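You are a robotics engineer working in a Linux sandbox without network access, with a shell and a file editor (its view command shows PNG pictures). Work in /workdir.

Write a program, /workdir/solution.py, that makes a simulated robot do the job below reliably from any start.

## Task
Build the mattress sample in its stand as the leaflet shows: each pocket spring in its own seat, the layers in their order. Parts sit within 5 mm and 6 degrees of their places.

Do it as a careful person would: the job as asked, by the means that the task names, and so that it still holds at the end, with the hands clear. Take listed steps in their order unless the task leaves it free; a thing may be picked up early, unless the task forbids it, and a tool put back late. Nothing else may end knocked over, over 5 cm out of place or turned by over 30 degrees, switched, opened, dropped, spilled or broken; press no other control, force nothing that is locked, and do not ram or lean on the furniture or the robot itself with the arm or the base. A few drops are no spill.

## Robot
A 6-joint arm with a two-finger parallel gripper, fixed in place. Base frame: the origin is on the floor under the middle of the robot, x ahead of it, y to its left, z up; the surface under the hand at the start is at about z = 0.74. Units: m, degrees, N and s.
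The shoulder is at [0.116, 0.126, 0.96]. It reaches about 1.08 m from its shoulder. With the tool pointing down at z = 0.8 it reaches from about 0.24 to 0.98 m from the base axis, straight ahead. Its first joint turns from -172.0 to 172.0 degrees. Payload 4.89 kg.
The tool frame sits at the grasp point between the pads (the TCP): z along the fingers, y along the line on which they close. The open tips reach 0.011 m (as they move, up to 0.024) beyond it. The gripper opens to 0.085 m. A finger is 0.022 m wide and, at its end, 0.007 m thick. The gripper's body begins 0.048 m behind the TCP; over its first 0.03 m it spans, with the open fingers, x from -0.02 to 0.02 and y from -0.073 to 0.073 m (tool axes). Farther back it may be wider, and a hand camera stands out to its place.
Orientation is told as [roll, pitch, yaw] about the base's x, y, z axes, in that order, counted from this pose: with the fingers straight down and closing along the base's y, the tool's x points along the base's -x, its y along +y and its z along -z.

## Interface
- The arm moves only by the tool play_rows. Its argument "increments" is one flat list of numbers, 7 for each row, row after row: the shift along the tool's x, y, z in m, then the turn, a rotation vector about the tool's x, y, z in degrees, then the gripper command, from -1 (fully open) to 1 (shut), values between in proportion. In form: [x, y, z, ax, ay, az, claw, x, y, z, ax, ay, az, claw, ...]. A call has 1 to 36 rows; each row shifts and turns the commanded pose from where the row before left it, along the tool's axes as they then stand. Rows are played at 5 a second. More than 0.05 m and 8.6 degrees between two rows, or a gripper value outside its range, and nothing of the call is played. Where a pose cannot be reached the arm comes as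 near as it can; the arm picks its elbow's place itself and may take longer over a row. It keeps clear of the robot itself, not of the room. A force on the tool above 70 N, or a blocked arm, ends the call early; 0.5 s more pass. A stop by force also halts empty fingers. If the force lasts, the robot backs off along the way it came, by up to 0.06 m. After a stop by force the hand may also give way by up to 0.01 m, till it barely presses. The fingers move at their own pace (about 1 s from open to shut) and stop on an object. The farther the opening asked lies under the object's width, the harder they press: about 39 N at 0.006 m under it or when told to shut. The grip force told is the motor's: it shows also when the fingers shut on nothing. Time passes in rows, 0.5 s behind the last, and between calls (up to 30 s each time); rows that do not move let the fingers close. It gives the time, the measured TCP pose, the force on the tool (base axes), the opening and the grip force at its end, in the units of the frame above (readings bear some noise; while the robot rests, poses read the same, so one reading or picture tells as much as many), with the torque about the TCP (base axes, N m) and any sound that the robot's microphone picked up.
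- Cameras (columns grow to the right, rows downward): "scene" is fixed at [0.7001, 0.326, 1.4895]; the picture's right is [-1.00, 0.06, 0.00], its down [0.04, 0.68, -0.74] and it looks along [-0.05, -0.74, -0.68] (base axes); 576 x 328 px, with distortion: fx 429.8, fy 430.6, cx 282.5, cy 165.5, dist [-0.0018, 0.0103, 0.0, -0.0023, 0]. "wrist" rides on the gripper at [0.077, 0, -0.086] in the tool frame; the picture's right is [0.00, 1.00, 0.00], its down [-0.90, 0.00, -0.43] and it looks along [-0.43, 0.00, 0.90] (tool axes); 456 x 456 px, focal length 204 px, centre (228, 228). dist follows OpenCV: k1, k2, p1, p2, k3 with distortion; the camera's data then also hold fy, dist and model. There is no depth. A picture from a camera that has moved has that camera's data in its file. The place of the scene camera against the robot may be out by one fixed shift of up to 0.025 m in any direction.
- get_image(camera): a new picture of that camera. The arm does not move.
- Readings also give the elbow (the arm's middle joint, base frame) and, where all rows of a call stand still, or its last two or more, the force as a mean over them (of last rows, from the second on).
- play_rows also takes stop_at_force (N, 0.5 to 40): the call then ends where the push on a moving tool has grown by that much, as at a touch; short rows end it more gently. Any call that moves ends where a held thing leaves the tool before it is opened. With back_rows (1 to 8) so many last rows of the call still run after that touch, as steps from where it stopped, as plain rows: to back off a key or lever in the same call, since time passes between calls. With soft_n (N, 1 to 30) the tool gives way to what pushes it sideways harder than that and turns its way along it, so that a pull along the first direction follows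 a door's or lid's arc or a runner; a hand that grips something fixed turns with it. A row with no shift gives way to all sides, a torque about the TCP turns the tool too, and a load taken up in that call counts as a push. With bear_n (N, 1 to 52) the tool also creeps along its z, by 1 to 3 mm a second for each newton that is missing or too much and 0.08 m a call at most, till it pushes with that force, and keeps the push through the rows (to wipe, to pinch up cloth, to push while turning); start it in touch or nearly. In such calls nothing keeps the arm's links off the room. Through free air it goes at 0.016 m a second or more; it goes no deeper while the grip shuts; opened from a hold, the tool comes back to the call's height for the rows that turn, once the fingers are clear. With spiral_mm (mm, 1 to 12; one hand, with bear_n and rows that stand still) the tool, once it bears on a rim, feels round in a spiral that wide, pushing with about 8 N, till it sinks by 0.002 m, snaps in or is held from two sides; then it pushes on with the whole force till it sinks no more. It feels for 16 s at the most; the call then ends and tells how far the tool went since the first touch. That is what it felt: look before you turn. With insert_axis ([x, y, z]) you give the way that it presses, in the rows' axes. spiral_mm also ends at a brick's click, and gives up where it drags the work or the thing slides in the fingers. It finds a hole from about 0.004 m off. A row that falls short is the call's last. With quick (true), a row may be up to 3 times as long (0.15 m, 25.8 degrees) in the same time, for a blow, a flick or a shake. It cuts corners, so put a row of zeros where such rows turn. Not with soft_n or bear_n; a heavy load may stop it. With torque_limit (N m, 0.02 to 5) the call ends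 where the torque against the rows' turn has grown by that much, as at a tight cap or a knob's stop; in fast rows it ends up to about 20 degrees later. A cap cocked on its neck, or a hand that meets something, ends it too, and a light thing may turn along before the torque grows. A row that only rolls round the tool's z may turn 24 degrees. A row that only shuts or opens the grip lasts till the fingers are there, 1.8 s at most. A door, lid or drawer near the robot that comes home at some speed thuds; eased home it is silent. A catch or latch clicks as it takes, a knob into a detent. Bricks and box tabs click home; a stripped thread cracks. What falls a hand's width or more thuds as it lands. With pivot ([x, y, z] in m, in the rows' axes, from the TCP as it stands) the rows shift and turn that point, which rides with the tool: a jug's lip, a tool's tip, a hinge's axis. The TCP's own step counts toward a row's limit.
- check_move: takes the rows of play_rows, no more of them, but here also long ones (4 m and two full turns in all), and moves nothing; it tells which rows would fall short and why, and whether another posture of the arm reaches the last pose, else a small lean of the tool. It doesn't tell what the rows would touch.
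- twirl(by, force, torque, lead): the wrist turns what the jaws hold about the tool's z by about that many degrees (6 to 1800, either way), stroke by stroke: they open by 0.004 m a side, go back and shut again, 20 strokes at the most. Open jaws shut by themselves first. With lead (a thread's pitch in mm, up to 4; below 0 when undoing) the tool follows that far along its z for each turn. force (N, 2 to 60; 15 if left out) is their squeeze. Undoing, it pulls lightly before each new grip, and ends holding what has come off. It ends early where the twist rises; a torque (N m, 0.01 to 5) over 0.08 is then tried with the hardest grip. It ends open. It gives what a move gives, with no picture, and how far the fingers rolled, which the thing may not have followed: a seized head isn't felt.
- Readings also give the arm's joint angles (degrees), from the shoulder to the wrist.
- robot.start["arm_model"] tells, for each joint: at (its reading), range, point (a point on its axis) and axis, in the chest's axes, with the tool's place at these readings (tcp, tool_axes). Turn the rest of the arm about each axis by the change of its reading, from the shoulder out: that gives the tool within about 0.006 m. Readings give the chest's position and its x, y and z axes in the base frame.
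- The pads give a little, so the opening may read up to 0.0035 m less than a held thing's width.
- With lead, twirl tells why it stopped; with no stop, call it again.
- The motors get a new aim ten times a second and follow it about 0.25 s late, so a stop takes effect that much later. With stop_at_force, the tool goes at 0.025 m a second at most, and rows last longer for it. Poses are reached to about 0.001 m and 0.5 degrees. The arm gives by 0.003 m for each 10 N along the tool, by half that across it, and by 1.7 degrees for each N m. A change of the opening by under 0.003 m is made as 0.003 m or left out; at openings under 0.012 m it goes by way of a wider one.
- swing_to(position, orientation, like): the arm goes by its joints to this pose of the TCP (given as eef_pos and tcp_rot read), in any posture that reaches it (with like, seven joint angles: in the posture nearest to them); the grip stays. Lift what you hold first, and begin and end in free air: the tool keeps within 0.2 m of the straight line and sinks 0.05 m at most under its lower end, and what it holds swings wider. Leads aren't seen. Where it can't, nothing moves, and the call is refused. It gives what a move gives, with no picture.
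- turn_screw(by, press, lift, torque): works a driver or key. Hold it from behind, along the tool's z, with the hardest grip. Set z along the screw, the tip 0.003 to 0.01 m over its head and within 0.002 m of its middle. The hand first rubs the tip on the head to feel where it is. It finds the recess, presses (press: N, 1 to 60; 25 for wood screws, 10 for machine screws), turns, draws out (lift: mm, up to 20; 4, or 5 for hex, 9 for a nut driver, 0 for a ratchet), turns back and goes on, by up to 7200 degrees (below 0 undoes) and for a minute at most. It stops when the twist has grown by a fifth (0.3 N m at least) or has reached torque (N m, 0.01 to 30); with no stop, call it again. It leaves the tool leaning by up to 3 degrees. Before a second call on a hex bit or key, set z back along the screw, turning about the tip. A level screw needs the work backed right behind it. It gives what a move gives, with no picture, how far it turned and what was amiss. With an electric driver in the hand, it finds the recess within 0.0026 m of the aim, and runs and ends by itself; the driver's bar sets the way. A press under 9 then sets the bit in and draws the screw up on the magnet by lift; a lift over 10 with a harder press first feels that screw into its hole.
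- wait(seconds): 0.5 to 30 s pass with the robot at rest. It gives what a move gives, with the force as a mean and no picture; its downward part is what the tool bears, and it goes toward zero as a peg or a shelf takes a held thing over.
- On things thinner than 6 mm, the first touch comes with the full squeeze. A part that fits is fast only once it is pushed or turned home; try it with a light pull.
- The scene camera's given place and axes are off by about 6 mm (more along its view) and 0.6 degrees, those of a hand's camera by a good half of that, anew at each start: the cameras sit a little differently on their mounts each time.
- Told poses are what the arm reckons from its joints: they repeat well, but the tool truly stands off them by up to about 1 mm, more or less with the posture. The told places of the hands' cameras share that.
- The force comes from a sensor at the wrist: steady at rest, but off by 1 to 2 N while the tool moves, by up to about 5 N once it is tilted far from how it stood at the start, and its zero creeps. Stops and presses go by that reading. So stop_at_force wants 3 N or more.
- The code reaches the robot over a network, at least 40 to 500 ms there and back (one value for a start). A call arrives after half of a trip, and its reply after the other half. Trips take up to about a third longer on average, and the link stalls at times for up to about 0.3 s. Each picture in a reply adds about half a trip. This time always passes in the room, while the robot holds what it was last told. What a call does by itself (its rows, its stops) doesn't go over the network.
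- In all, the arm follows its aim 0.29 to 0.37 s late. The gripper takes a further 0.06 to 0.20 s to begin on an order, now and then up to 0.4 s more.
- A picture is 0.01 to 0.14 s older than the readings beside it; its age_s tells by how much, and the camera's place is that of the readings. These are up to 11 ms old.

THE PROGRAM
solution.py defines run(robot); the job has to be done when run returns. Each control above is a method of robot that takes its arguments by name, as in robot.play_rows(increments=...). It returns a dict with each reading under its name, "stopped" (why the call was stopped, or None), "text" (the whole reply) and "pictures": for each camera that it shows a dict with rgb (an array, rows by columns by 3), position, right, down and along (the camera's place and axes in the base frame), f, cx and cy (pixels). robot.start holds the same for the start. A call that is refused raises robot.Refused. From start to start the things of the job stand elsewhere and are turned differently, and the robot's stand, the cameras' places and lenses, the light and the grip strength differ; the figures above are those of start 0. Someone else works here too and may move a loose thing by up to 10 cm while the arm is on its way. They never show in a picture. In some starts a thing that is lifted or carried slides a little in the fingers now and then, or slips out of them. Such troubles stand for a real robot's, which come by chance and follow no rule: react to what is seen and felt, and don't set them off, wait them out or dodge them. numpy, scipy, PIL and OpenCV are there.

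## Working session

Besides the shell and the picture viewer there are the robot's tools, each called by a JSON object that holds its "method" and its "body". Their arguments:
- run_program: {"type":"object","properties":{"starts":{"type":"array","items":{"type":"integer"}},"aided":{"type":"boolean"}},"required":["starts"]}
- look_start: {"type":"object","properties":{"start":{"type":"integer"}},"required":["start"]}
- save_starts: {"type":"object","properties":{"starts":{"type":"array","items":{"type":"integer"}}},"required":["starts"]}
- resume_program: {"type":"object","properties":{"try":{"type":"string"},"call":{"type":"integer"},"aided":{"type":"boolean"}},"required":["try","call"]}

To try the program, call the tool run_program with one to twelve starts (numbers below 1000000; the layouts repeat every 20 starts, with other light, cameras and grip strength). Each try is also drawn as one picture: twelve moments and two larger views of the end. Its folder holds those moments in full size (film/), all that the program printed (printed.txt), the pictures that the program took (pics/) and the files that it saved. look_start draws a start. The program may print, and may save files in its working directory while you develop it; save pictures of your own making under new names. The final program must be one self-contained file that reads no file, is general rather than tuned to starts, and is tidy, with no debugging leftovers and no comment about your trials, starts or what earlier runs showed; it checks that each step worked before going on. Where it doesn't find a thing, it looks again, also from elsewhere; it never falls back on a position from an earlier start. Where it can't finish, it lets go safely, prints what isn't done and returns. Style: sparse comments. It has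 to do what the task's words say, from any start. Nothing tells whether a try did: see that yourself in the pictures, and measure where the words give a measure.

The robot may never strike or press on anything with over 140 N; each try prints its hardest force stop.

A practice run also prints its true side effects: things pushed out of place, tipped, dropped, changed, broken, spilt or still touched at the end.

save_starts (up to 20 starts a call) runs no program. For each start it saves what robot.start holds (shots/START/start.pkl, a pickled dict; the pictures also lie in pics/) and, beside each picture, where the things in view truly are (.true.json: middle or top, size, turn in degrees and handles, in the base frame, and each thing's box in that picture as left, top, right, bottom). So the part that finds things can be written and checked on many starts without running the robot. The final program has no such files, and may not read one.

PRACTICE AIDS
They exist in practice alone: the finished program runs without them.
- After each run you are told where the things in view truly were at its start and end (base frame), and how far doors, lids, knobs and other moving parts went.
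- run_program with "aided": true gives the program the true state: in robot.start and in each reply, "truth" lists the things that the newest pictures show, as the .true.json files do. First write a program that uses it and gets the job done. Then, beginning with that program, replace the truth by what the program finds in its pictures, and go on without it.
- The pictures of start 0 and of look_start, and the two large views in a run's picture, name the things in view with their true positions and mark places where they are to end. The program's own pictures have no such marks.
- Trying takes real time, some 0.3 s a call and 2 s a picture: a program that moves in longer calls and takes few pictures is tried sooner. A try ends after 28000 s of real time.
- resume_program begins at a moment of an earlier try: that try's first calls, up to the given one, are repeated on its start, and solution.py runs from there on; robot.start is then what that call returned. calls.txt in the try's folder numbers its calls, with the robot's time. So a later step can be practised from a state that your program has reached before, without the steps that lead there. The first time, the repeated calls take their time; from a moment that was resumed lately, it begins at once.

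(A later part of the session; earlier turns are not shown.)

View /workdir/pics/w.png

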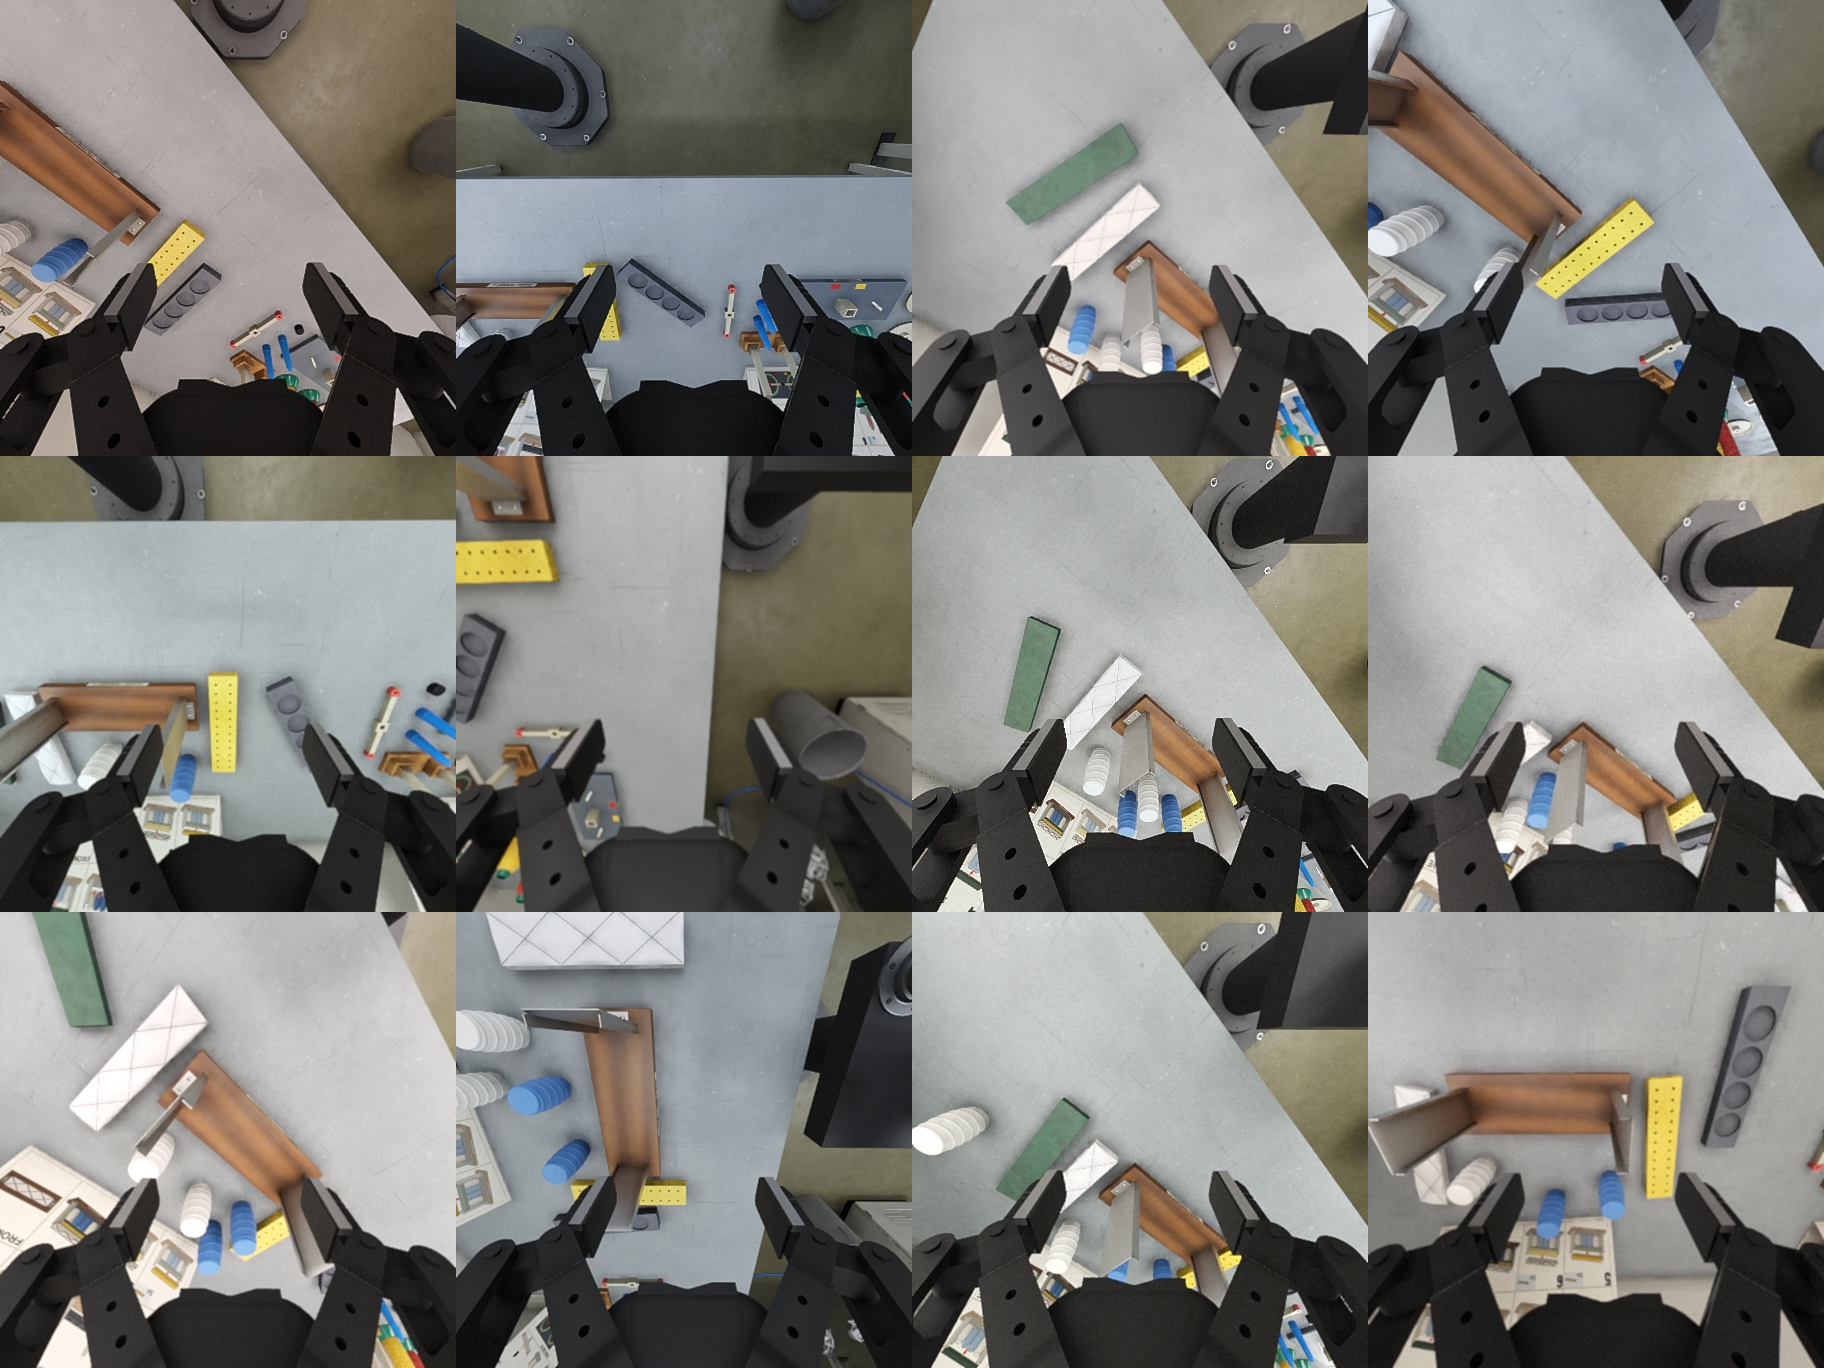

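```bash
mkdir -p /workdir/dev; cd /workdir; cat > dev/base0.py <<'EOF'
import numpy as np, pickle, time
from scipy.spatial.transform import Rotation as Rot
R0 = np.diag([-1.0, 1.0, -1.0])
def rot_of(rpy): return Rot.from_euler('xyz', rpy, degrees=True).as_matrix() @ R0
def Rz(a): return Rot.from_euler('z', a, degrees=True).as_matrix()
def down(yaw, tilt=0): return Rz(yaw) @ Rot.from_euler('y', tilt, degrees=True).as_matrix() @ R0
class A:
    def __init__(s, robot):
        s.r = robot; s.last = robot.start; s.g = -1; s.log = []
        s.sync()
    def sync(s):
        s.p = np.array(s.last['eef_pos']); s.R = rot_of(s.last['tcp_rot'])
    def go(s, p, R=None, g=None, step=0.04, turn=8, hold=0, **kw):
        R = s.R if R is None else R; p = np.array(p, float)
        if g is not None: s.g = g
        rv = Rot.from_matrix(s.R.T @ R).as_rotvec(degrees=True)
        n = max(1, int(np.ceil(max(np.linalg.norm(p - s.p) / step, np.linalg.norm(rv) / turn))))
        rows = []; Rc = s.R.copy(); d = (p - s.p) / n
        for i in range(n):
            rows.append(list(Rc.T @ d) + list(rv / n) + [s.g]); Rc = Rc @ Rot.from_rotvec(rv / n, degrees=True).as_matrix()
        rows += [[0] * 6 + [s.g]] * hold
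        for i in range(0, len(rows), 36):
            s.last = s.r.play_rows(increments=[float(v) for r in rows[i:i + 36] for v in r], **kw)
            if s.last['stopped']: break
        s.p, s.R = p, R
        L = s.last
        print('t', L['time'], 'err', np.round(1000 * (np.array(L['eef_pos']) - p), 1), np.round(Rot.from_matrix(rot_of(L['tcp_rot']) @ R.T).as_rotvec(degrees=True), 2), 'F', L['ft_force'], 'w', L['width'], L['grasp_force'], L['stopped'], list(L.get('pictures', {})), L['joint angles'])
        if L['stopped']: s.sync()
        return L
    def snap(s, cam='wrist'):
        r = s.r.get_image(camera=cam)
        s.log.append(dict(cam=cam, pic=r['pictures'][cam], p=s.last['eef_pos'], rot=s.last['tcp_rot'], width=s.last['width'], truth=r.get('truth')))
        pickle.dump(s.log, open('log.pkl', 'wb'))
        return r
EOF
cat dev/base0.py > solution.py; cat >> solution.py <<'EOF'
def run(robot):
    a = A(robot)
    T = robot.start['truth']
    print(type(T), T if isinstance(T, dict) and 0 else str(T)[:300])
    c = np.array([0.58, -0.367, 0]); yaw = -135
    S = lambda x, y, z: c + Rz(yaw) @ np.array([x, y, z])
    L = a.go(S(0, 0, 1.08), down(yaw + 90))
    print(L['text'])
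    r = a.snap(); print(r.keys(), r['text'])
    a.go(S(0, 0.0, 1.0), down(yaw + 90)); a.snap()
    a.go(S(0.06, 0.2, 1.05), down(yaw + 90, -30)); a.snap()
    a.go(S(0.06, 0.25, 1.0), down(yaw + 90, -50)); a.snap()
    a.go(S(0.13, 0.29, 1.0), down(yaw + 90, -55)); a.snap()
    a.go(S(0.0, 0.0, 1.05), down(yaw + 180)); a.snap()
    a.go(S(0.0, 0.0, 0.97), down(yaw + 180)); a.snap()
    a.go(S(-0.13, 0.0, 0.97), down(yaw + 180)); a.snap()
    a.go(S(0.06, 0.0, 0.97), down(yaw + 180)); a.snap()
    a.go(S(0.0, -0.1, 1.0), down(yaw + 90, -30)); a.snap()
    a.go(S(0.0, -0.08, 0.88), down(yaw + 90, -50)); a.snap()
    a.snap('scene')
EOF
```

```text
(no output)
```

{"method": "run_program", "body": {"starts": [0], "aided": true}}

```text
start 0: the program ran to its end; ended at 28 s after 23 calls; force stops 0; side effects: none; picture: runs/002_start0/film.png
truly, at the start (base frame, m): base foam middle [0.899, -0.203, 0.752], turned 139.0 degrees; pocket spring middle [0.695, -0.525, 0.79], turned -47.0 degrees; pocket spring middle [0.739, -0.42, 0.79], turned 4.0 degrees; pocket spring middle [0.66, -0.606, 0.79], turned 107.0 degrees; pocket spring middle [0.57, -0.556, 0.79], turned 158.0 degrees; felt pad middle [0.306, -0.693, 0.748], turned 74.0 degrees; latex layer middle [0.786, -0.238, 0.752], turned -42.0 degrees; quilted top middle [0.432, -0.573, 0.753], turned -44.0 degrees; sample stand middle [0.58, -0.367, 0.831], turned -135.0 degrees
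truly, at the end (base frame, m): base foam middle [0.899, -0.203, 0.752], turned 139.0 degrees; pocket spring middle [0.695, -0.525, 0.79], turned -47.0 degrees; pocket spring middle [0.739, -0.42, 0.79], turned 4.0 degrees; pocket spring middle [0.66, -0.606, 0.79], turned 107.0 degrees; pocket spring middle [0.57, -0.556, 0.79], turned 158.0 degrees; felt pad middle [0.306, -0.693, 0.748], turned 74.0 degrees; latex layer middle [0.786, -0.238, 0.752], turned -42.0 degrees; quilted top middle [0.432, -0.573, 0.753], turned -44.0 degrees; sample stand middle [0.58, -0.367, 0.831], turned -135.0 degrees
<class 'list'> [{'name': 'base foam', 'centre': [0.899, -0.203, 0.752], 'size': [0.256, 0.056, 0.024], 'yaw': 139.0, 'tilt': 0, 'foot_top_z': [0.74, 0.764]}, {'name': 'pocket spring', 'centre': [0.695, -0.525, 0.79], 'size': [0.051, 0.051, 0.1], 'yaw': -47.0, 'tilt': 0, 'foot_top_z': [0.74, 0.84]}, {'name': 'pocke
t 3.2 err [0.2 0.6 0.9] [-0.07 -0.07  0.  ] F [0.8, -0.5, -0.5] w 0.0852 0.2 None [] [-47.3, 18.0, 0.0, 78.0, 96.2, 90.0, -2.3]
time: 3.2
eef_pos: [0.5802, -0.3664, 1.0809]
tcp_rot: [0.0, -0.1, -45.0]
ft_force: [0.8, -0.5, -0.5]
ft_torque: [0.06, 0.12, -0.02]
width: 0.0852
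grasp_force: 0.2
joint angles: [-47.3, 18.0, 0.0, 78.0, 96.2, 90.0, -2.3]
elbow: [0.1541, -0.0919, 1.3641]
joints allow a turn about the tool's z of: [170.0, -170.0]
chest position: [-0.0001, 0.0001, 0.96]
chest axes: [[1.0, 0.0, 0.0], [0.0, 1.0, 0.0], [0.0, 0.0, 1.0]]
dict_keys(['stopped', 'text', 'taken', 'truth', 'pictures']) taken
t 5.9 err [ 0.3 -0.6  0.6] [-0.07 -0.07  0.  ] F [0.5, 0.5, 0.3] w 0.0852 0.0 None [] [-47.4, 20.3, 0.0, 86.9, 107.3, 90.0, -2.4]
t 8.2 err [ 0.2 -0.3  0.6] [ 0.08  0.2  -0.05] F [0.4, 0.4, -0.2] w 0.0852 0.2 None [] [-52.0, 33.0, 0.0, 72.5, 135.1, 86.6, -6.1]
t 10.0 err [ 0.2 -0.5  0.9] [ 0.07  0.07 -0.1 ] F [1.0, -0.5, 0.1] w 0.0852 0.0 None [] [-52.1, 41.1, 0.0, 79.6, 170.4, 84.6, -4.5]
t 12.0 err [-0.5 -0.7  0.4] [ 0.   0.  -0.2] F [1.7, 0.2, 0.5] w 0.0852 0.1 None [] [-57.5, 46.5, 0.0, 73.3, 174.2, 79.9, -7.1]
t 15.8 err [-0.1 -0.5  0.8] [-0.14 -0.14 -0.  ] F [0.6, -0.2, 0.2] w 0.0852 0.1 None [] [-47.4, 18.6, 0.0, 81.7, 100.5, 89.9, -92.4]
t 17.5 err [-0.4 -0.7  0.3] [ 0.   0.  -0.1] F [0.0, -0.4, 0.1] w 0.0852 0.1 None [] [-47.4, 21.7, 0.0, 89.6, 111.4, 90.0, -92.3]
t 19.4 err [-0.3  0.5 -0.1] [-0.14  0.   -0.2 ] F [0.5, -0.1, -0.2] w 0.0852 0.0 None [] [-35.7, 26.1, 0.0, 83.2, 109.4, 90.1, -80.5]
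t 21.6 err [-0.2 -0.4  0.3] [ 0.07 -0.21 -0.1 ] F [-0.1, 0.1, -0.1] w 0.0852 0.2 None [] [-53.0, 20.7, 0.0, 91.1, 111.9, 89.8, -97.9]
t 25.1 err [-0.2 -0.2  0.6] [-0.19  0.05 -0.1 ] F [0.4, -0.1, 0.2] w 0.0852 0.0 None [] [-48.6, -1.2, 0.0, 126.3, 155.1, 88.4, -3.1]
t 27.1 err [-0.6 -0.3  0. ] [ 0.03  0.12 -0.08] F [1.4, -0.2, 0.8] w 0.0852 0.0 None [] [-49.2, 26.8, 0.0, 138.9, 215.6, 86.9, -2.7]
```

```bash
cd /workdir; ls runs/002_start0 runs/002_start0/*/ ; cat runs/002_start0/calls.txt | cut -c1-200 | head -5; python3 -c "
import pickle,cv2,numpy as np
L=pickle.load(open('runs/002_start0/log.pkl','rb'))
ims=[l['pic']['rgb'][:,:,::-1] for l in L if l['cam']=='wrist']
ims.append(ims[0]*0)
cv2.imwrite('pics/w.png',np.vstack([np.hstack(ims[4*r:4*r+4]) for r in range(3)]))
print({k:v for k,v in L[0]['pic'].items() if k!='rgb'})
cv2.imwrite('pics/z.png',cv2.resize(ims[3][::-1,::-1],None,fx=3,fy=3,interpolation=cv2.INTER_CUBIC))
"
```

```text
runs/002_start0:
calls.txt
film
film.png
log.pkl
pics
printed.txt
solution.py

runs/002_start0/film/:
00_0s.png
01_6s.png
02_6s.png
03_12s.png
04_12s.png
05_17s.png
06_17s.png
07_25s.png
08_25s.png
09_28s.png
10_28s.png
11_28s.png

runs/002_start0/pics/:
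000_scene.json
000_scene.png
000_wrist.json
000_wrist.png
002_wrist.json
002_wrist.png
005_wrist.json
005_wrist.png
007_wrist.json
007_wrist.png
009_wrist.json
009_wrist.png
012_wrist.json
012_wrist.png
014_wrist.json
014_wrist.png
017_wrist.json
017_wrist.png
019_wrist.json
019_wrist.png
021_wrist.json
021_wrist.png
024_wrist.json
024_wrist.png
026_wrist.json
026_wrist.png
027_scene.json
027_scene.png
1 3.2 s play_rows
2 3.5 s get_image
3 5.9 s play_rows
4 6.1 s get_image
5 8.2 s play_rows
{'position': array([ 0.5258, -0.3124,  1.1668]), 'right': array([7.066e-01, 7.077e-01, 2.000e-04]), 'down': array([ 0.6381, -0.6371,  0.4324]), 'along': array([ 0.3061, -0.3053, -0.9017]), 'f': 204.2, 'cx': 228.0, 'cy': 228.0, 'age_s': 0.031}
```

View /workdir/pics/w.png

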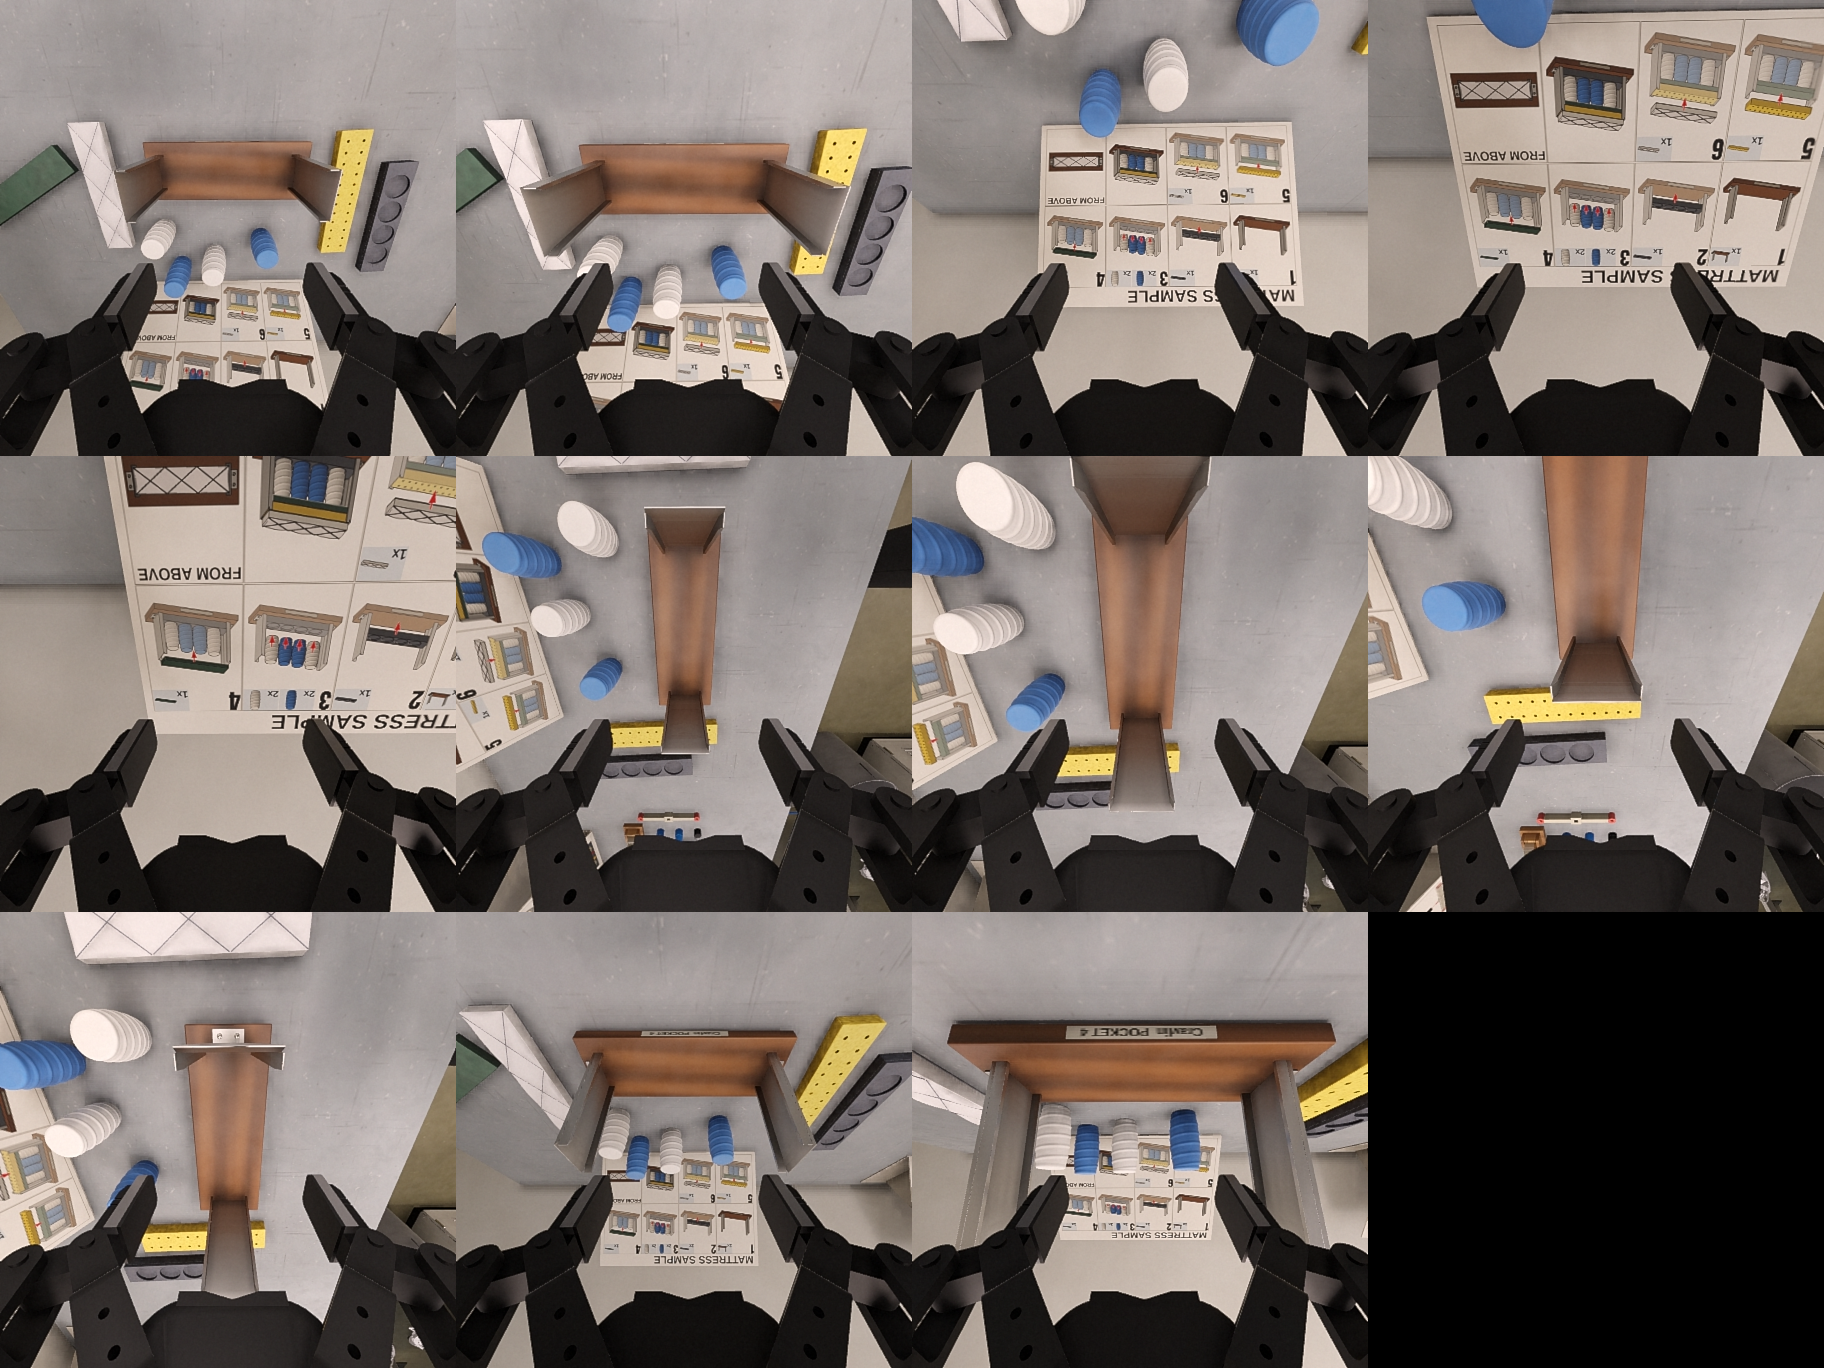

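```bash
cd /workdir; cat > dev/leaf.py <<'EOF'
import pickle,json,cv2,numpy as np
out=[]
for i in range(20):
    d=pickle.load(open(f'shots/{i}/start.pkl','rb')); P=d['pictures']['scene']
    t=json.load(open(f'shots/{i}/pics/000_scene.true.json'))['things']
    g={x['name']:np.array(x['centre'][:2]) for x in t}
    u=g['quilted top']-g['latex layer']; yaw=np.round(np.degrees(np.arctan2(u[1],u[0]))/45)*45
    a=np.radians(yaw); ex=np.array([np.cos(a),np.sin(a),0]); ey=np.array([-np.sin(a),np.cos(a),0])
    c=np.r_[g.get('sample stand',(g['quilted top']+g['latex layer'])/2-0.05*ey[:2]),0.74]
    U,V=np.meshgrid(np.linspace(-0.3,0.35,450),np.linspace(0.34,-0.04,270))
    X=c+U[...,None]*ex+(0.29+V*0.5)[...,None]*ey+(V*0.866)[...,None]*np.array([0,0,1.])
    Q=X-P['position']; z=Q@P['along']
    m=cv2.remap(P['rgb'][:,:,::-1].copy(),(Q@P['right']/z*P['f']+P['cx']).astype('f4'),(Q@P['down']/z*P['fy']+P['cy']).astype('f4'),cv2.INTER_CUBIC)
    out.append(m)
cv2.imwrite('pics/w.png',np.vstack([np.hstack(out[4*r:4*r+4]) for r in range(5)]))
EOF
python3 dev/leaf.py
```

```text
(no output)
```

View /workdir/pics/w.png

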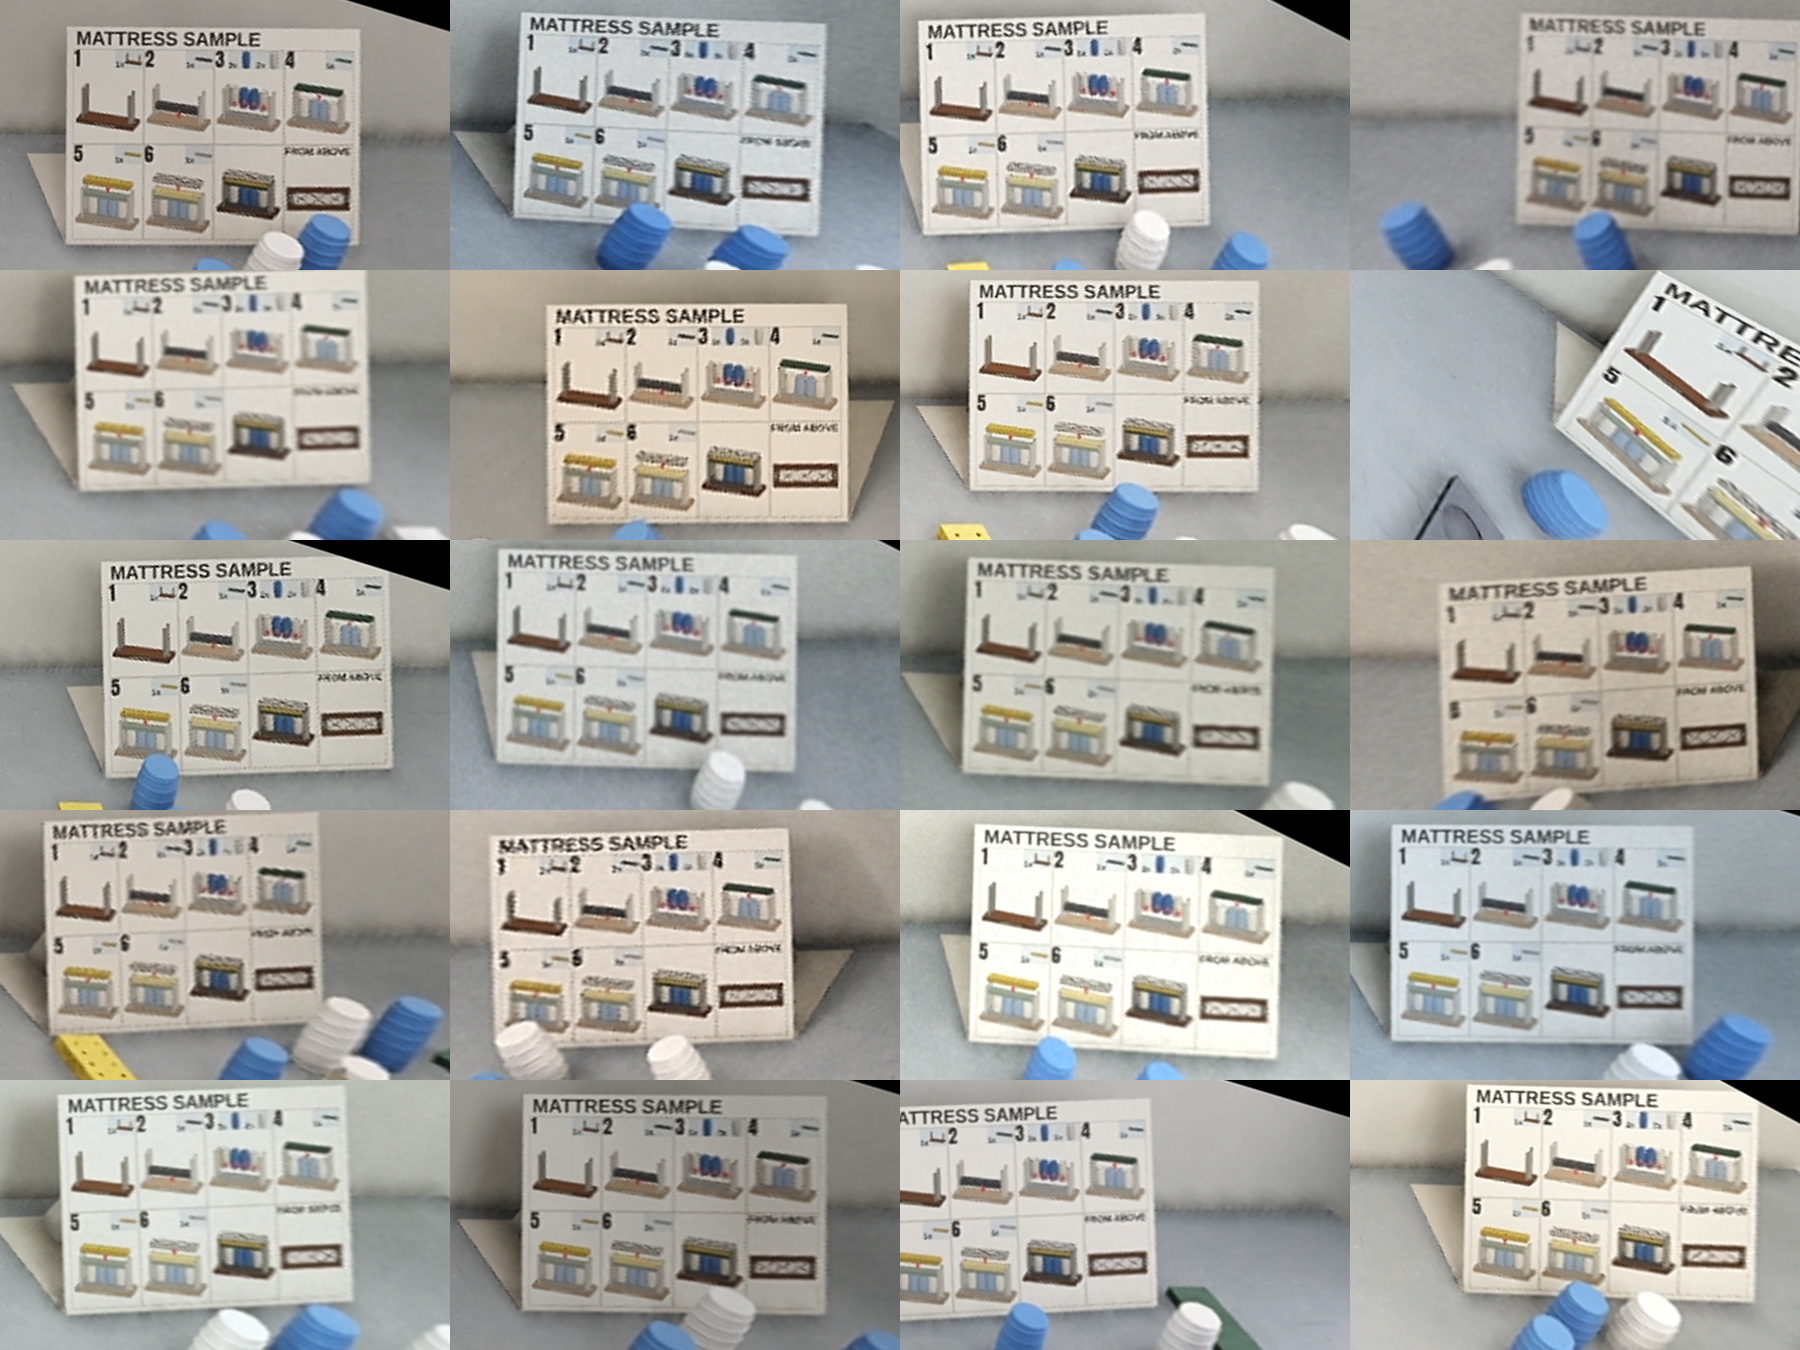

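```bash
cd /workdir; python3 -c "
import pickle,cv2,numpy as np
L=pickle.load(open('runs/002_start0/log.pkl','rb'))
ims=[l['pic']['rgb'][:,:,::-1] for l in L if l['cam']=='wrist']
z=lambda im,x,y,w,h,f: cv2.resize(im[y:y+h,x:x+w],None,fx=f,fy=f,interpolation=cv2.INTER_CUBIC)
cv2.imwrite('pics/z.png',np.vstack([np.hstack([z(ims[8],160,100,140,90,6),z(ims[7],160,170,140,90,6)]),np.hstack([z(ims[5],160,40,140,90,6),z(ims[10],20,100,140,90,6)])]))
"
```

```text
(no output)
```

View /workdir/pics/z.png

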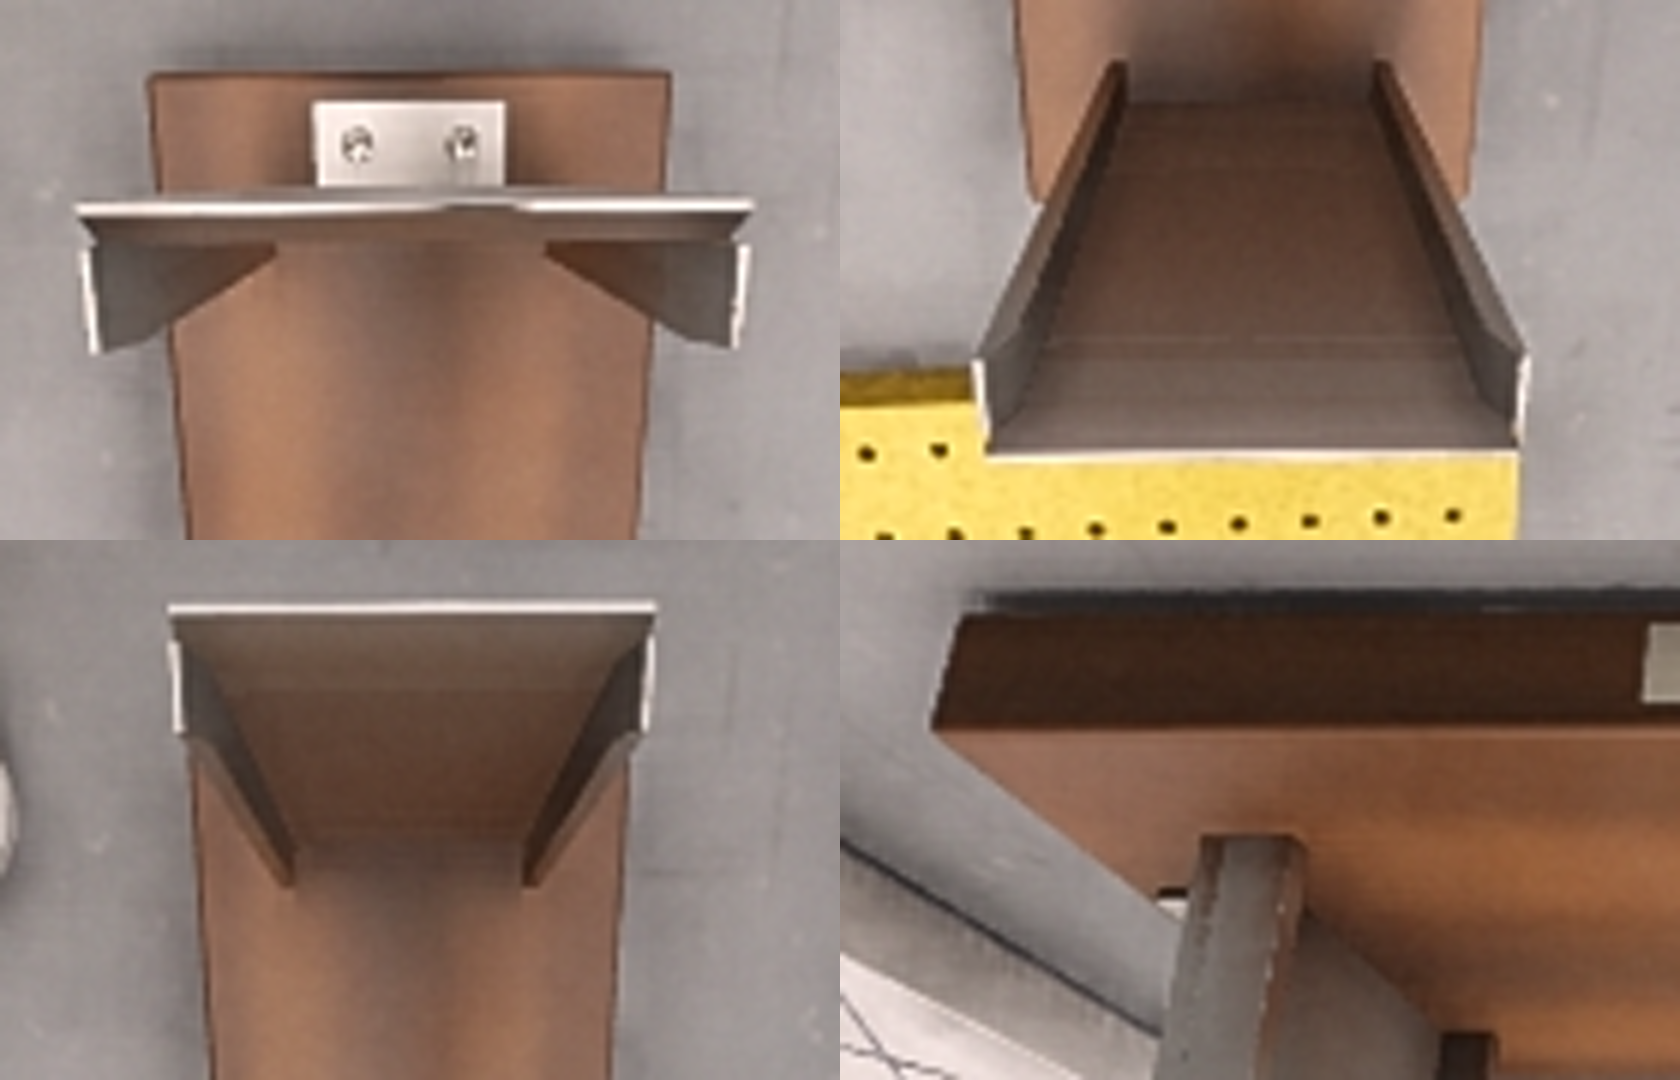

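```bash
cd /workdir; cat > dev/tri.py <<'EOF'
import pickle,cv2,numpy as np
from scipy.spatial.transform import Rotation as Rot
L=[l for l in pickle.load(open('runs/002_start0/log.pkl','rb')) if l['cam']=='wrist']
c=np.array([0.58,-0.367,0]);Rs=Rot.from_euler('z',-135,degrees=True).as_matrix()
def ray(i,u,v):
    P=L[i]['pic']; d=P['right']*(u+.5-228)/P['f']+P['down']*(v+.5-228)/P['f']+P['along']
    return Rs.T@(P['position']-c),Rs.T@d/np.linalg.norm(d)
def tri(*obs):
    A=0;b=0
    for o in obs:
        p,d=ray(*o);M=np.eye(3)-np.outer(d,d);A=A+M;b=b+M@p
    x=np.linalg.solve(A,b)
    return np.round(x*1000,1),[round(1000*np.linalg.norm(np.cross(x-ray(*o)[0],ray(*o)[1])),1) for o in obs]
def onz(o,z):
    p,d=ray(*o);return np.round(1000*(p+d*(z-p[2])/d[2]),1)
Z=lambda i,x0,y0,ox,oy:(lambda u,v:(i,x0+(u-ox+.5)/6-.5,y0+(v-oy+.5)/6-.5))
a=Z(8,160,100,0,0);b=Z(7,160,170,840,0);cc=Z(5,160,40,0,540);d=Z(10,20,100,840,540)
print('top L',tri(a(78,205),cc(169,606)),'top R',tri(a(753,201),cc(657,602)))
print('flange tip L',tri(a(96,353),cc(180,731)),'R',tri(a(735,347),cc(645,730)))
print('flange root L',tri(a(84,251),cc(173,641)),'R',tri(a(745,246),cc(650,638)))
print('board', onz(a(150,73),.758),onz(a(672,72),.758))
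print('board corner',tri(a(672,72),d(931,729)))
print('flange foot',tri(cc(535,886),d(1305,837)), onz(cc(535,886),.758),onz(cc(525,886),.758),onz(cc(293,886),.758),onz(cc(283,886),.758),onz(cc(400,840),.758))
print('other', onz(b(1127,62),.758),onz(b(1374,60),.758),onz(b(1250,101),.758), onz(b(988,461),.922),onz(b(1519,459),.922),onz(b(978,362),.922),onz(b(1525,355),.922))
print('knee',tri(a(152,343),cc(199,739)),tri(a(683,336),cc(624,737)))
EOF
python3 dev/tri.py
```

```text
top L (array([135.6,  32.8, 926. ]), [np.float64(0.3), np.float64(0.3)]) top R (array([135.8, -32.7, 926.9]), [np.float64(0.0), np.float64(0.0)])
flange tip L (array([121.9,  32.4, 926.2]), [np.float64(0.2), np.float64(0.2)]) R (array([122.2, -32.6, 925.5]), [np.float64(0.2), np.float64(0.2)])
flange root L (array([131.6,  32.3, 927.3]), [np.float64(0.3), np.float64(0.3)]) R (array([131.8, -32.1, 927.7]), [np.float64(0.1), np.float64(0.1)])
board [158.4  55.6 758. ] [158.4 -55.4 758. ]
board corner (array([157.9, -54.7, 759.5]), [np.float64(0.6), np.float64(0.6)])
flange foot (array([122.8, -31.4, 759.4]), [np.float64(1.5), np.float64(1.5)]) [124.3 -32.4 758. ] [124.3 -29.7 758. ] [124.3  31.2 758. ] [124.3  33.9 758. ] [134.5   3.1 758. ]
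other [-118.    29.3  758. ] [-117.6  -30.6  758. ] [-1.276e+02 -5.000e-01  7.580e+02] [-132.4   32.7  922. ] [-132.2  -34.4  922. ] [-118.4   32.7  922. ] [-117.5  -33.8  922. ]
knee (array([122.2,  29.5, 918.8]), [np.float64(1.6), np.float64(1.6)]) (array([122.7, -29.8, 918.1]), [np.float64(0.8), np.float64(0.8)])
```

```bash
cd /workdir; cat dev/base0.py > solution.py; cat >> solution.py <<'EOF'
def wrap(a): return (a + 180) % 360 - 180
def G(w): return float(np.clip(1 - w / 0.0425, -1, 1))
def run(robot):
    a = A(robot)
    T = {}
    def look(tag, cam='wrist'):
        r = a.snap(cam); a.log[-1]['tag'] = tag
        T['t'] = r['truth']; return r['truth']
    def rel(name, near=None):
        c = [t for t in T['t'] if t['name'] == name]
        t = min(c, key=lambda t: np.linalg.norm(np.array(t['centre']) - (a.p if near is None else near)))
        return t
    def inhand(tag, name):
        look(tag); t = rel(name)
        print('   ', tag, name, np.round(1000 * rot_of(a.last['tcp_rot']).T @ (np.array(t['centre']) - a.last['eef_pos'])), 'yaw', round(wrap(t['yaw'] - a.last['tcp_rot'][2])), 'tilt', t['tilt'], t['foot_top_z'])
    T['t'] = robot.start['truth']
    st = rel('sample stand'); c = np.array(st['centre'][:2] + [0]); yaw = st['yaw']
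    S = lambda x, y, z: c + Rz(yaw) @ np.array([x, y, z])
    def to(p, y, **kw):
        # turn by way of the facing direction
        y0 = a.last['tcp_rot'][2]; f = yaw + 90
        if abs(wrap(y - f) - wrap(y0 - f)) > 170:
            a.go((a.p + p) / 2, down(f + (wrap(y - f) + wrap(y0 - f)) / 2), **kw)
        return a.go(p, down(y), **kw)
    def at(p, z): return np.array([p[0], p[1], z])
    to(at(a.p, 1.08), a.last['tcp_rot'][2])
    to(S(0, 0.05, 1.1), yaw + 90); look('survey')
    to(S(0.03, 0, 1.05), yaw + 180); look('standA')
    to(S(-0.03, 0, 1.05), yaw); look('standB')
    def layer(name, zb):
        t = rel(name); h = t['size'][2]
        y = min([t['yaw'], t['yaw'] + 180], key=lambda y: abs(wrap(y - yaw - 90)))
        to(at(t['centre'], 1.0), y); look('look ' + name)
        t = rel(name)
        y = min([t['yaw'], t['yaw'] + 180], key=lambda y: abs(wrap(y - yaw - 90)))
        to(at(t['centre'], 0.9), y); look('near ' + name)
        zg = 0.74 + 0.0235
        to(at(t['centre'], 0.8), y, g=G(0.075)); look('pre ' + name)
        to(at(t['centre'], zg), y, stop_at_force=6)
        a.go(a.p, g=G(0.048), hold=3); inhand('grip', name)
        to(at(a.p, 0.8), y); inhand('lift', name)
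        to(at(a.p, 0.98), y); inhand('up', name)
        y2 = min([yaw, yaw + 180], key=lambda q: abs(wrap(q - yaw - 90) - wrap(y - yaw - 90)))
        to(S(0, 0, 0.98), y2); inhand('over', name); look('over scene', 'scene')
        to(S(0, 0, 0.955), y2); inhand('mouth', name)
        to(S(0, 0, zb + 0.0235 - 0.01), y2, stop_at_force=4); inhand('down', name)
        a.go(a.p, g=G(0.075), hold=3); inhand('open', name)
        to(S(0, 0, 1.03), y2, g=-1); inhand('left', name)
    layer('base foam', 0.758)
    sp = [np.array(t['centre']) for t in T['t'] if t['name'] == 'pocket spring']
    for x, p in zip([-0.093, -0.031, 0.031, 0.093], sp):
        name = 'pocket spring'
        t = rel(name, p)
        oth = [np.array(o['centre']) for o in T['t'] if o['name'] == name and o is not t]
        def clear(y):
            return min(np.linalg.norm((o - t['centre'] - s * 0.055 * Rz(y)[:, 1])[:2]) for o in oth for s in (-1, 1)) - 0.0001 * abs(wrap(y - yaw - 90))
        y = max(yaw + 90 + np.arange(-75, 76, 5), key=clear)
        to(at(t['centre'], 1.0), y); look('look spring'); t = rel(name, p)
        to(at(t['centre'], 0.88), y); look('near spring')
        to(at(t['centre'], 0.82), y, stop_at_force=6)
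        a.go(a.p, g=G(0.04), hold=3); inhand('grip', name)
        to(at(a.p, 0.86), y); inhand('lift', name)
        to(at(a.p, 1.02), y); inhand('up', name)
        y2 = yaw if x > 0 else yaw + 180
        to(S(x, 0, 1.02), y2); inhand('over', name)
        to(S(x, 0, 0.875), y2); inhand('mouth', name)
        to(S(x, 0, 0.845), y2, stop_at_force=4); inhand('down', name)
        a.go(a.p, g=G(0.07), hold=3); inhand('open', name)
        to(S(x, 0, 1.0), y2, g=G(0.07)); inhand('left', name)
        a.g = -1
    layer('felt pad', 0.876)
    layer('latex layer', 0.892)
    layer('quilted top', 0.916)
    to(S(0, -0.12, 1.0), yaw + 90)
    a.go(S(0, -0.15, 0.9), down(yaw + 90, -45)); look('end'); look('end scene', 'scene')
EOF
sed -i "s/, list(L.get('pictures', {})), L\['joint angles'\])/)/" solution.py
```

```text
(no output)
```

{"method": "run_program", "body": {"starts": [0], "aided": true}}

```text
start 0: the program ran to its end; ended at 249 s after 192 calls; force stops 0; side effects: none; picture: runs/003_start0/film.png
truly, at the start (base frame, m): base foam middle [0.899, -0.203, 0.752], turned 139.0 degrees; pocket spring middle [0.695, -0.525, 0.79], turned -47.0 degrees; pocket spring middle [0.739, -0.42, 0.79], turned 4.0 degrees; pocket spring middle [0.66, -0.606, 0.79], turned 107.0 degrees; pocket spring middle [0.57, -0.556, 0.79], turned 158.0 degrees; felt pad middle [0.306, -0.693, 0.748], turned 74.0 degrees; latex layer middle [0.786, -0.238, 0.752], turned -42.0 degrees; quilted top middle [0.432, -0.573, 0.753], turned -44.0 degrees; sample stand middle [0.58, -0.367, 0.831], turned -135.0 degrees
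truly, at the end (base frame, m): base foam middle [0.581, -0.367, 0.774], turned -135.0 degrees; pocket spring middle [0.639, -0.307, 0.833], turned 120.0 degrees; pocket spring middle [0.601, -0.346, 0.83], turned 99.0 degrees; pocket spring middle [0.56, -0.387, 0.83], turned 1.0 degrees; pocket spring middle [0.564, -0.564, 0.79], turned -178.0 degrees; felt pad middle [0.58, -0.369, 0.89], turned 45.0 degrees; latex layer middle [0.58, -0.367, 0.91], turned 45.0 degrees; quilted top middle [0.432, -0.574, 0.753], turned -44.0 degrees; sample stand middle [0.58, -0.367, 0.831], turned -135.0 degrees
0.28 -0.14  0.  ] F [0.1, 0.4, 0.5] w 0.0459 2.3 stopped in row 2: the force on the tool changed by as much as was asked; the commanded pose now lies on the row's line, as far along as the tool got
    down latex layer [ 0. -0. 14.] yaw 0 tilt 2 [0.892, 0.927]
t 213.0 err [ 0.1 -0.1  0.4] [-0.07 -0.07 -0.  ] F [0.0, 0.6, 0.6] w 0.0753 0.1 None
    open latex layer [ 0.  0. 13.] yaw 0 tilt 2 [0.893, 0.927]
t 214.8 err [-0.2  1.1  0.4] [-0.28 -0.14  0.  ] F [0.5, 0.2, 0.2] w 0.0852 0.1 None
    left latex layer [  0.  -0. 120.] yaw 0 tilt 2 [0.893, 0.927]
t 218.4 err [-0.1  0.6  1.2] [ 0.07  0.21 -0.2 ] F [0.4, 0.6, 0.7] w 0.0852 0.1 None
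t 220.2 err [-0.9  0.2  1.1] [-0.28 -0.15 -0.  ] F [0.7, -0.5, 1.1] w 0.0852 0.1 None
t 222.3 err [-0.5  0.4  1.2] [-0.21 -0.07 -0.  ] F [0.6, 0.1, 0.3] w 0.0753 0.1 None
t 225.0 err [-0.1  0.4  0.8] [-0.28 -0.15 -0.  ] F [0.4, 0.0, 0.5] w 0.0753 0.0 None
t 227.3 err [-0.1  0.5  1.1] [-0.28 -0.15 -0.  ] F [0.7, -0.3, 0.7] w 0.0561 38.3 None
    grip quilted top [-0. -0. 12.] yaw 0 tilt 0 [0.74, 0.766]
t 228.6 err [-0.3  0.2  1. ] [-0.28 -0.15 -0.  ] F [0.3, -0.5, 0.0] w 0.0561 38.0 None
    lift quilted top [-0.  0. 12.] yaw 0 tilt 0 [0.776, 0.802]
t 231.1 err [-0.3  0.8  1.3] [-0.14 -0.14 -0.  ] F [0.6, -0.1, 0.2] w 0.048 0.0 stopped in row 5: the held thing left the tool; the commanded pose is now the measured one
    up quilted top [ -1.  -1. 228.] yaw 0 tilt 0 [0.74, 0.766]
t 234.7 err [ 0.4  0.5 -0.3] [ 0.07  0.07 -0.  ] F [1.2, -0.6, 1.4] w 0.048 0.0 None
    over quilted top [252. -42. 227.] yaw -89 tilt 0 [0.74, 0.766]
t 236.5 err [ 0.3 -0.1  0.1] [ 0.    0.14 -0.  ] F [0.6, 0.1, 0.6] w 0.048 0.1 None
    mouth quilted top [251. -42. 202.] yaw -89 tilt 0 [0.74, 0.766]
t 238.5 err [ 0.6 -0.2 13.3] [-0.07  0.07 -0.  ] F [0.6, 0.0, 0.6] w 0.048 0.1 stopped in row 1: the force on the tool changed by as much as was asked; the commanded pose now lies on the row's line, as far along as the tool got
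    down quilted top [251. -41. 190.] yaw -89 tilt 0 [0.74, 0.766]
t 241.2 err [0.  0.  0.3] [0. 0. 0.] F [0.6, -0.4, 0.5] w 0.0753 0.1 None
    open quilted top [251. -41. 191.] yaw -89 tilt 0 [0.74, 0.766]
t 242.9 err [-0.5  0.8  0.8] [-0.07  0.07 -0.  ] F [0.7, -0.1, -0.2] w 0.0852 0.0 None
    left quilted top [251. -43. 278.] yaw -89 tilt 0 [0.74, 0.766]
t 246.5 err [-0.7  0.7  0.1] [-0.28 -0.28  0.1 ] F [0.0, -0.4, 0.2] w 0.0852 0.1 None
t 248.5 err [-0.4  0.1  0.9] [-0.05  0.05  0.13] F [1.6, -1.2, 0.7] w 0.0852 0.1 None
```

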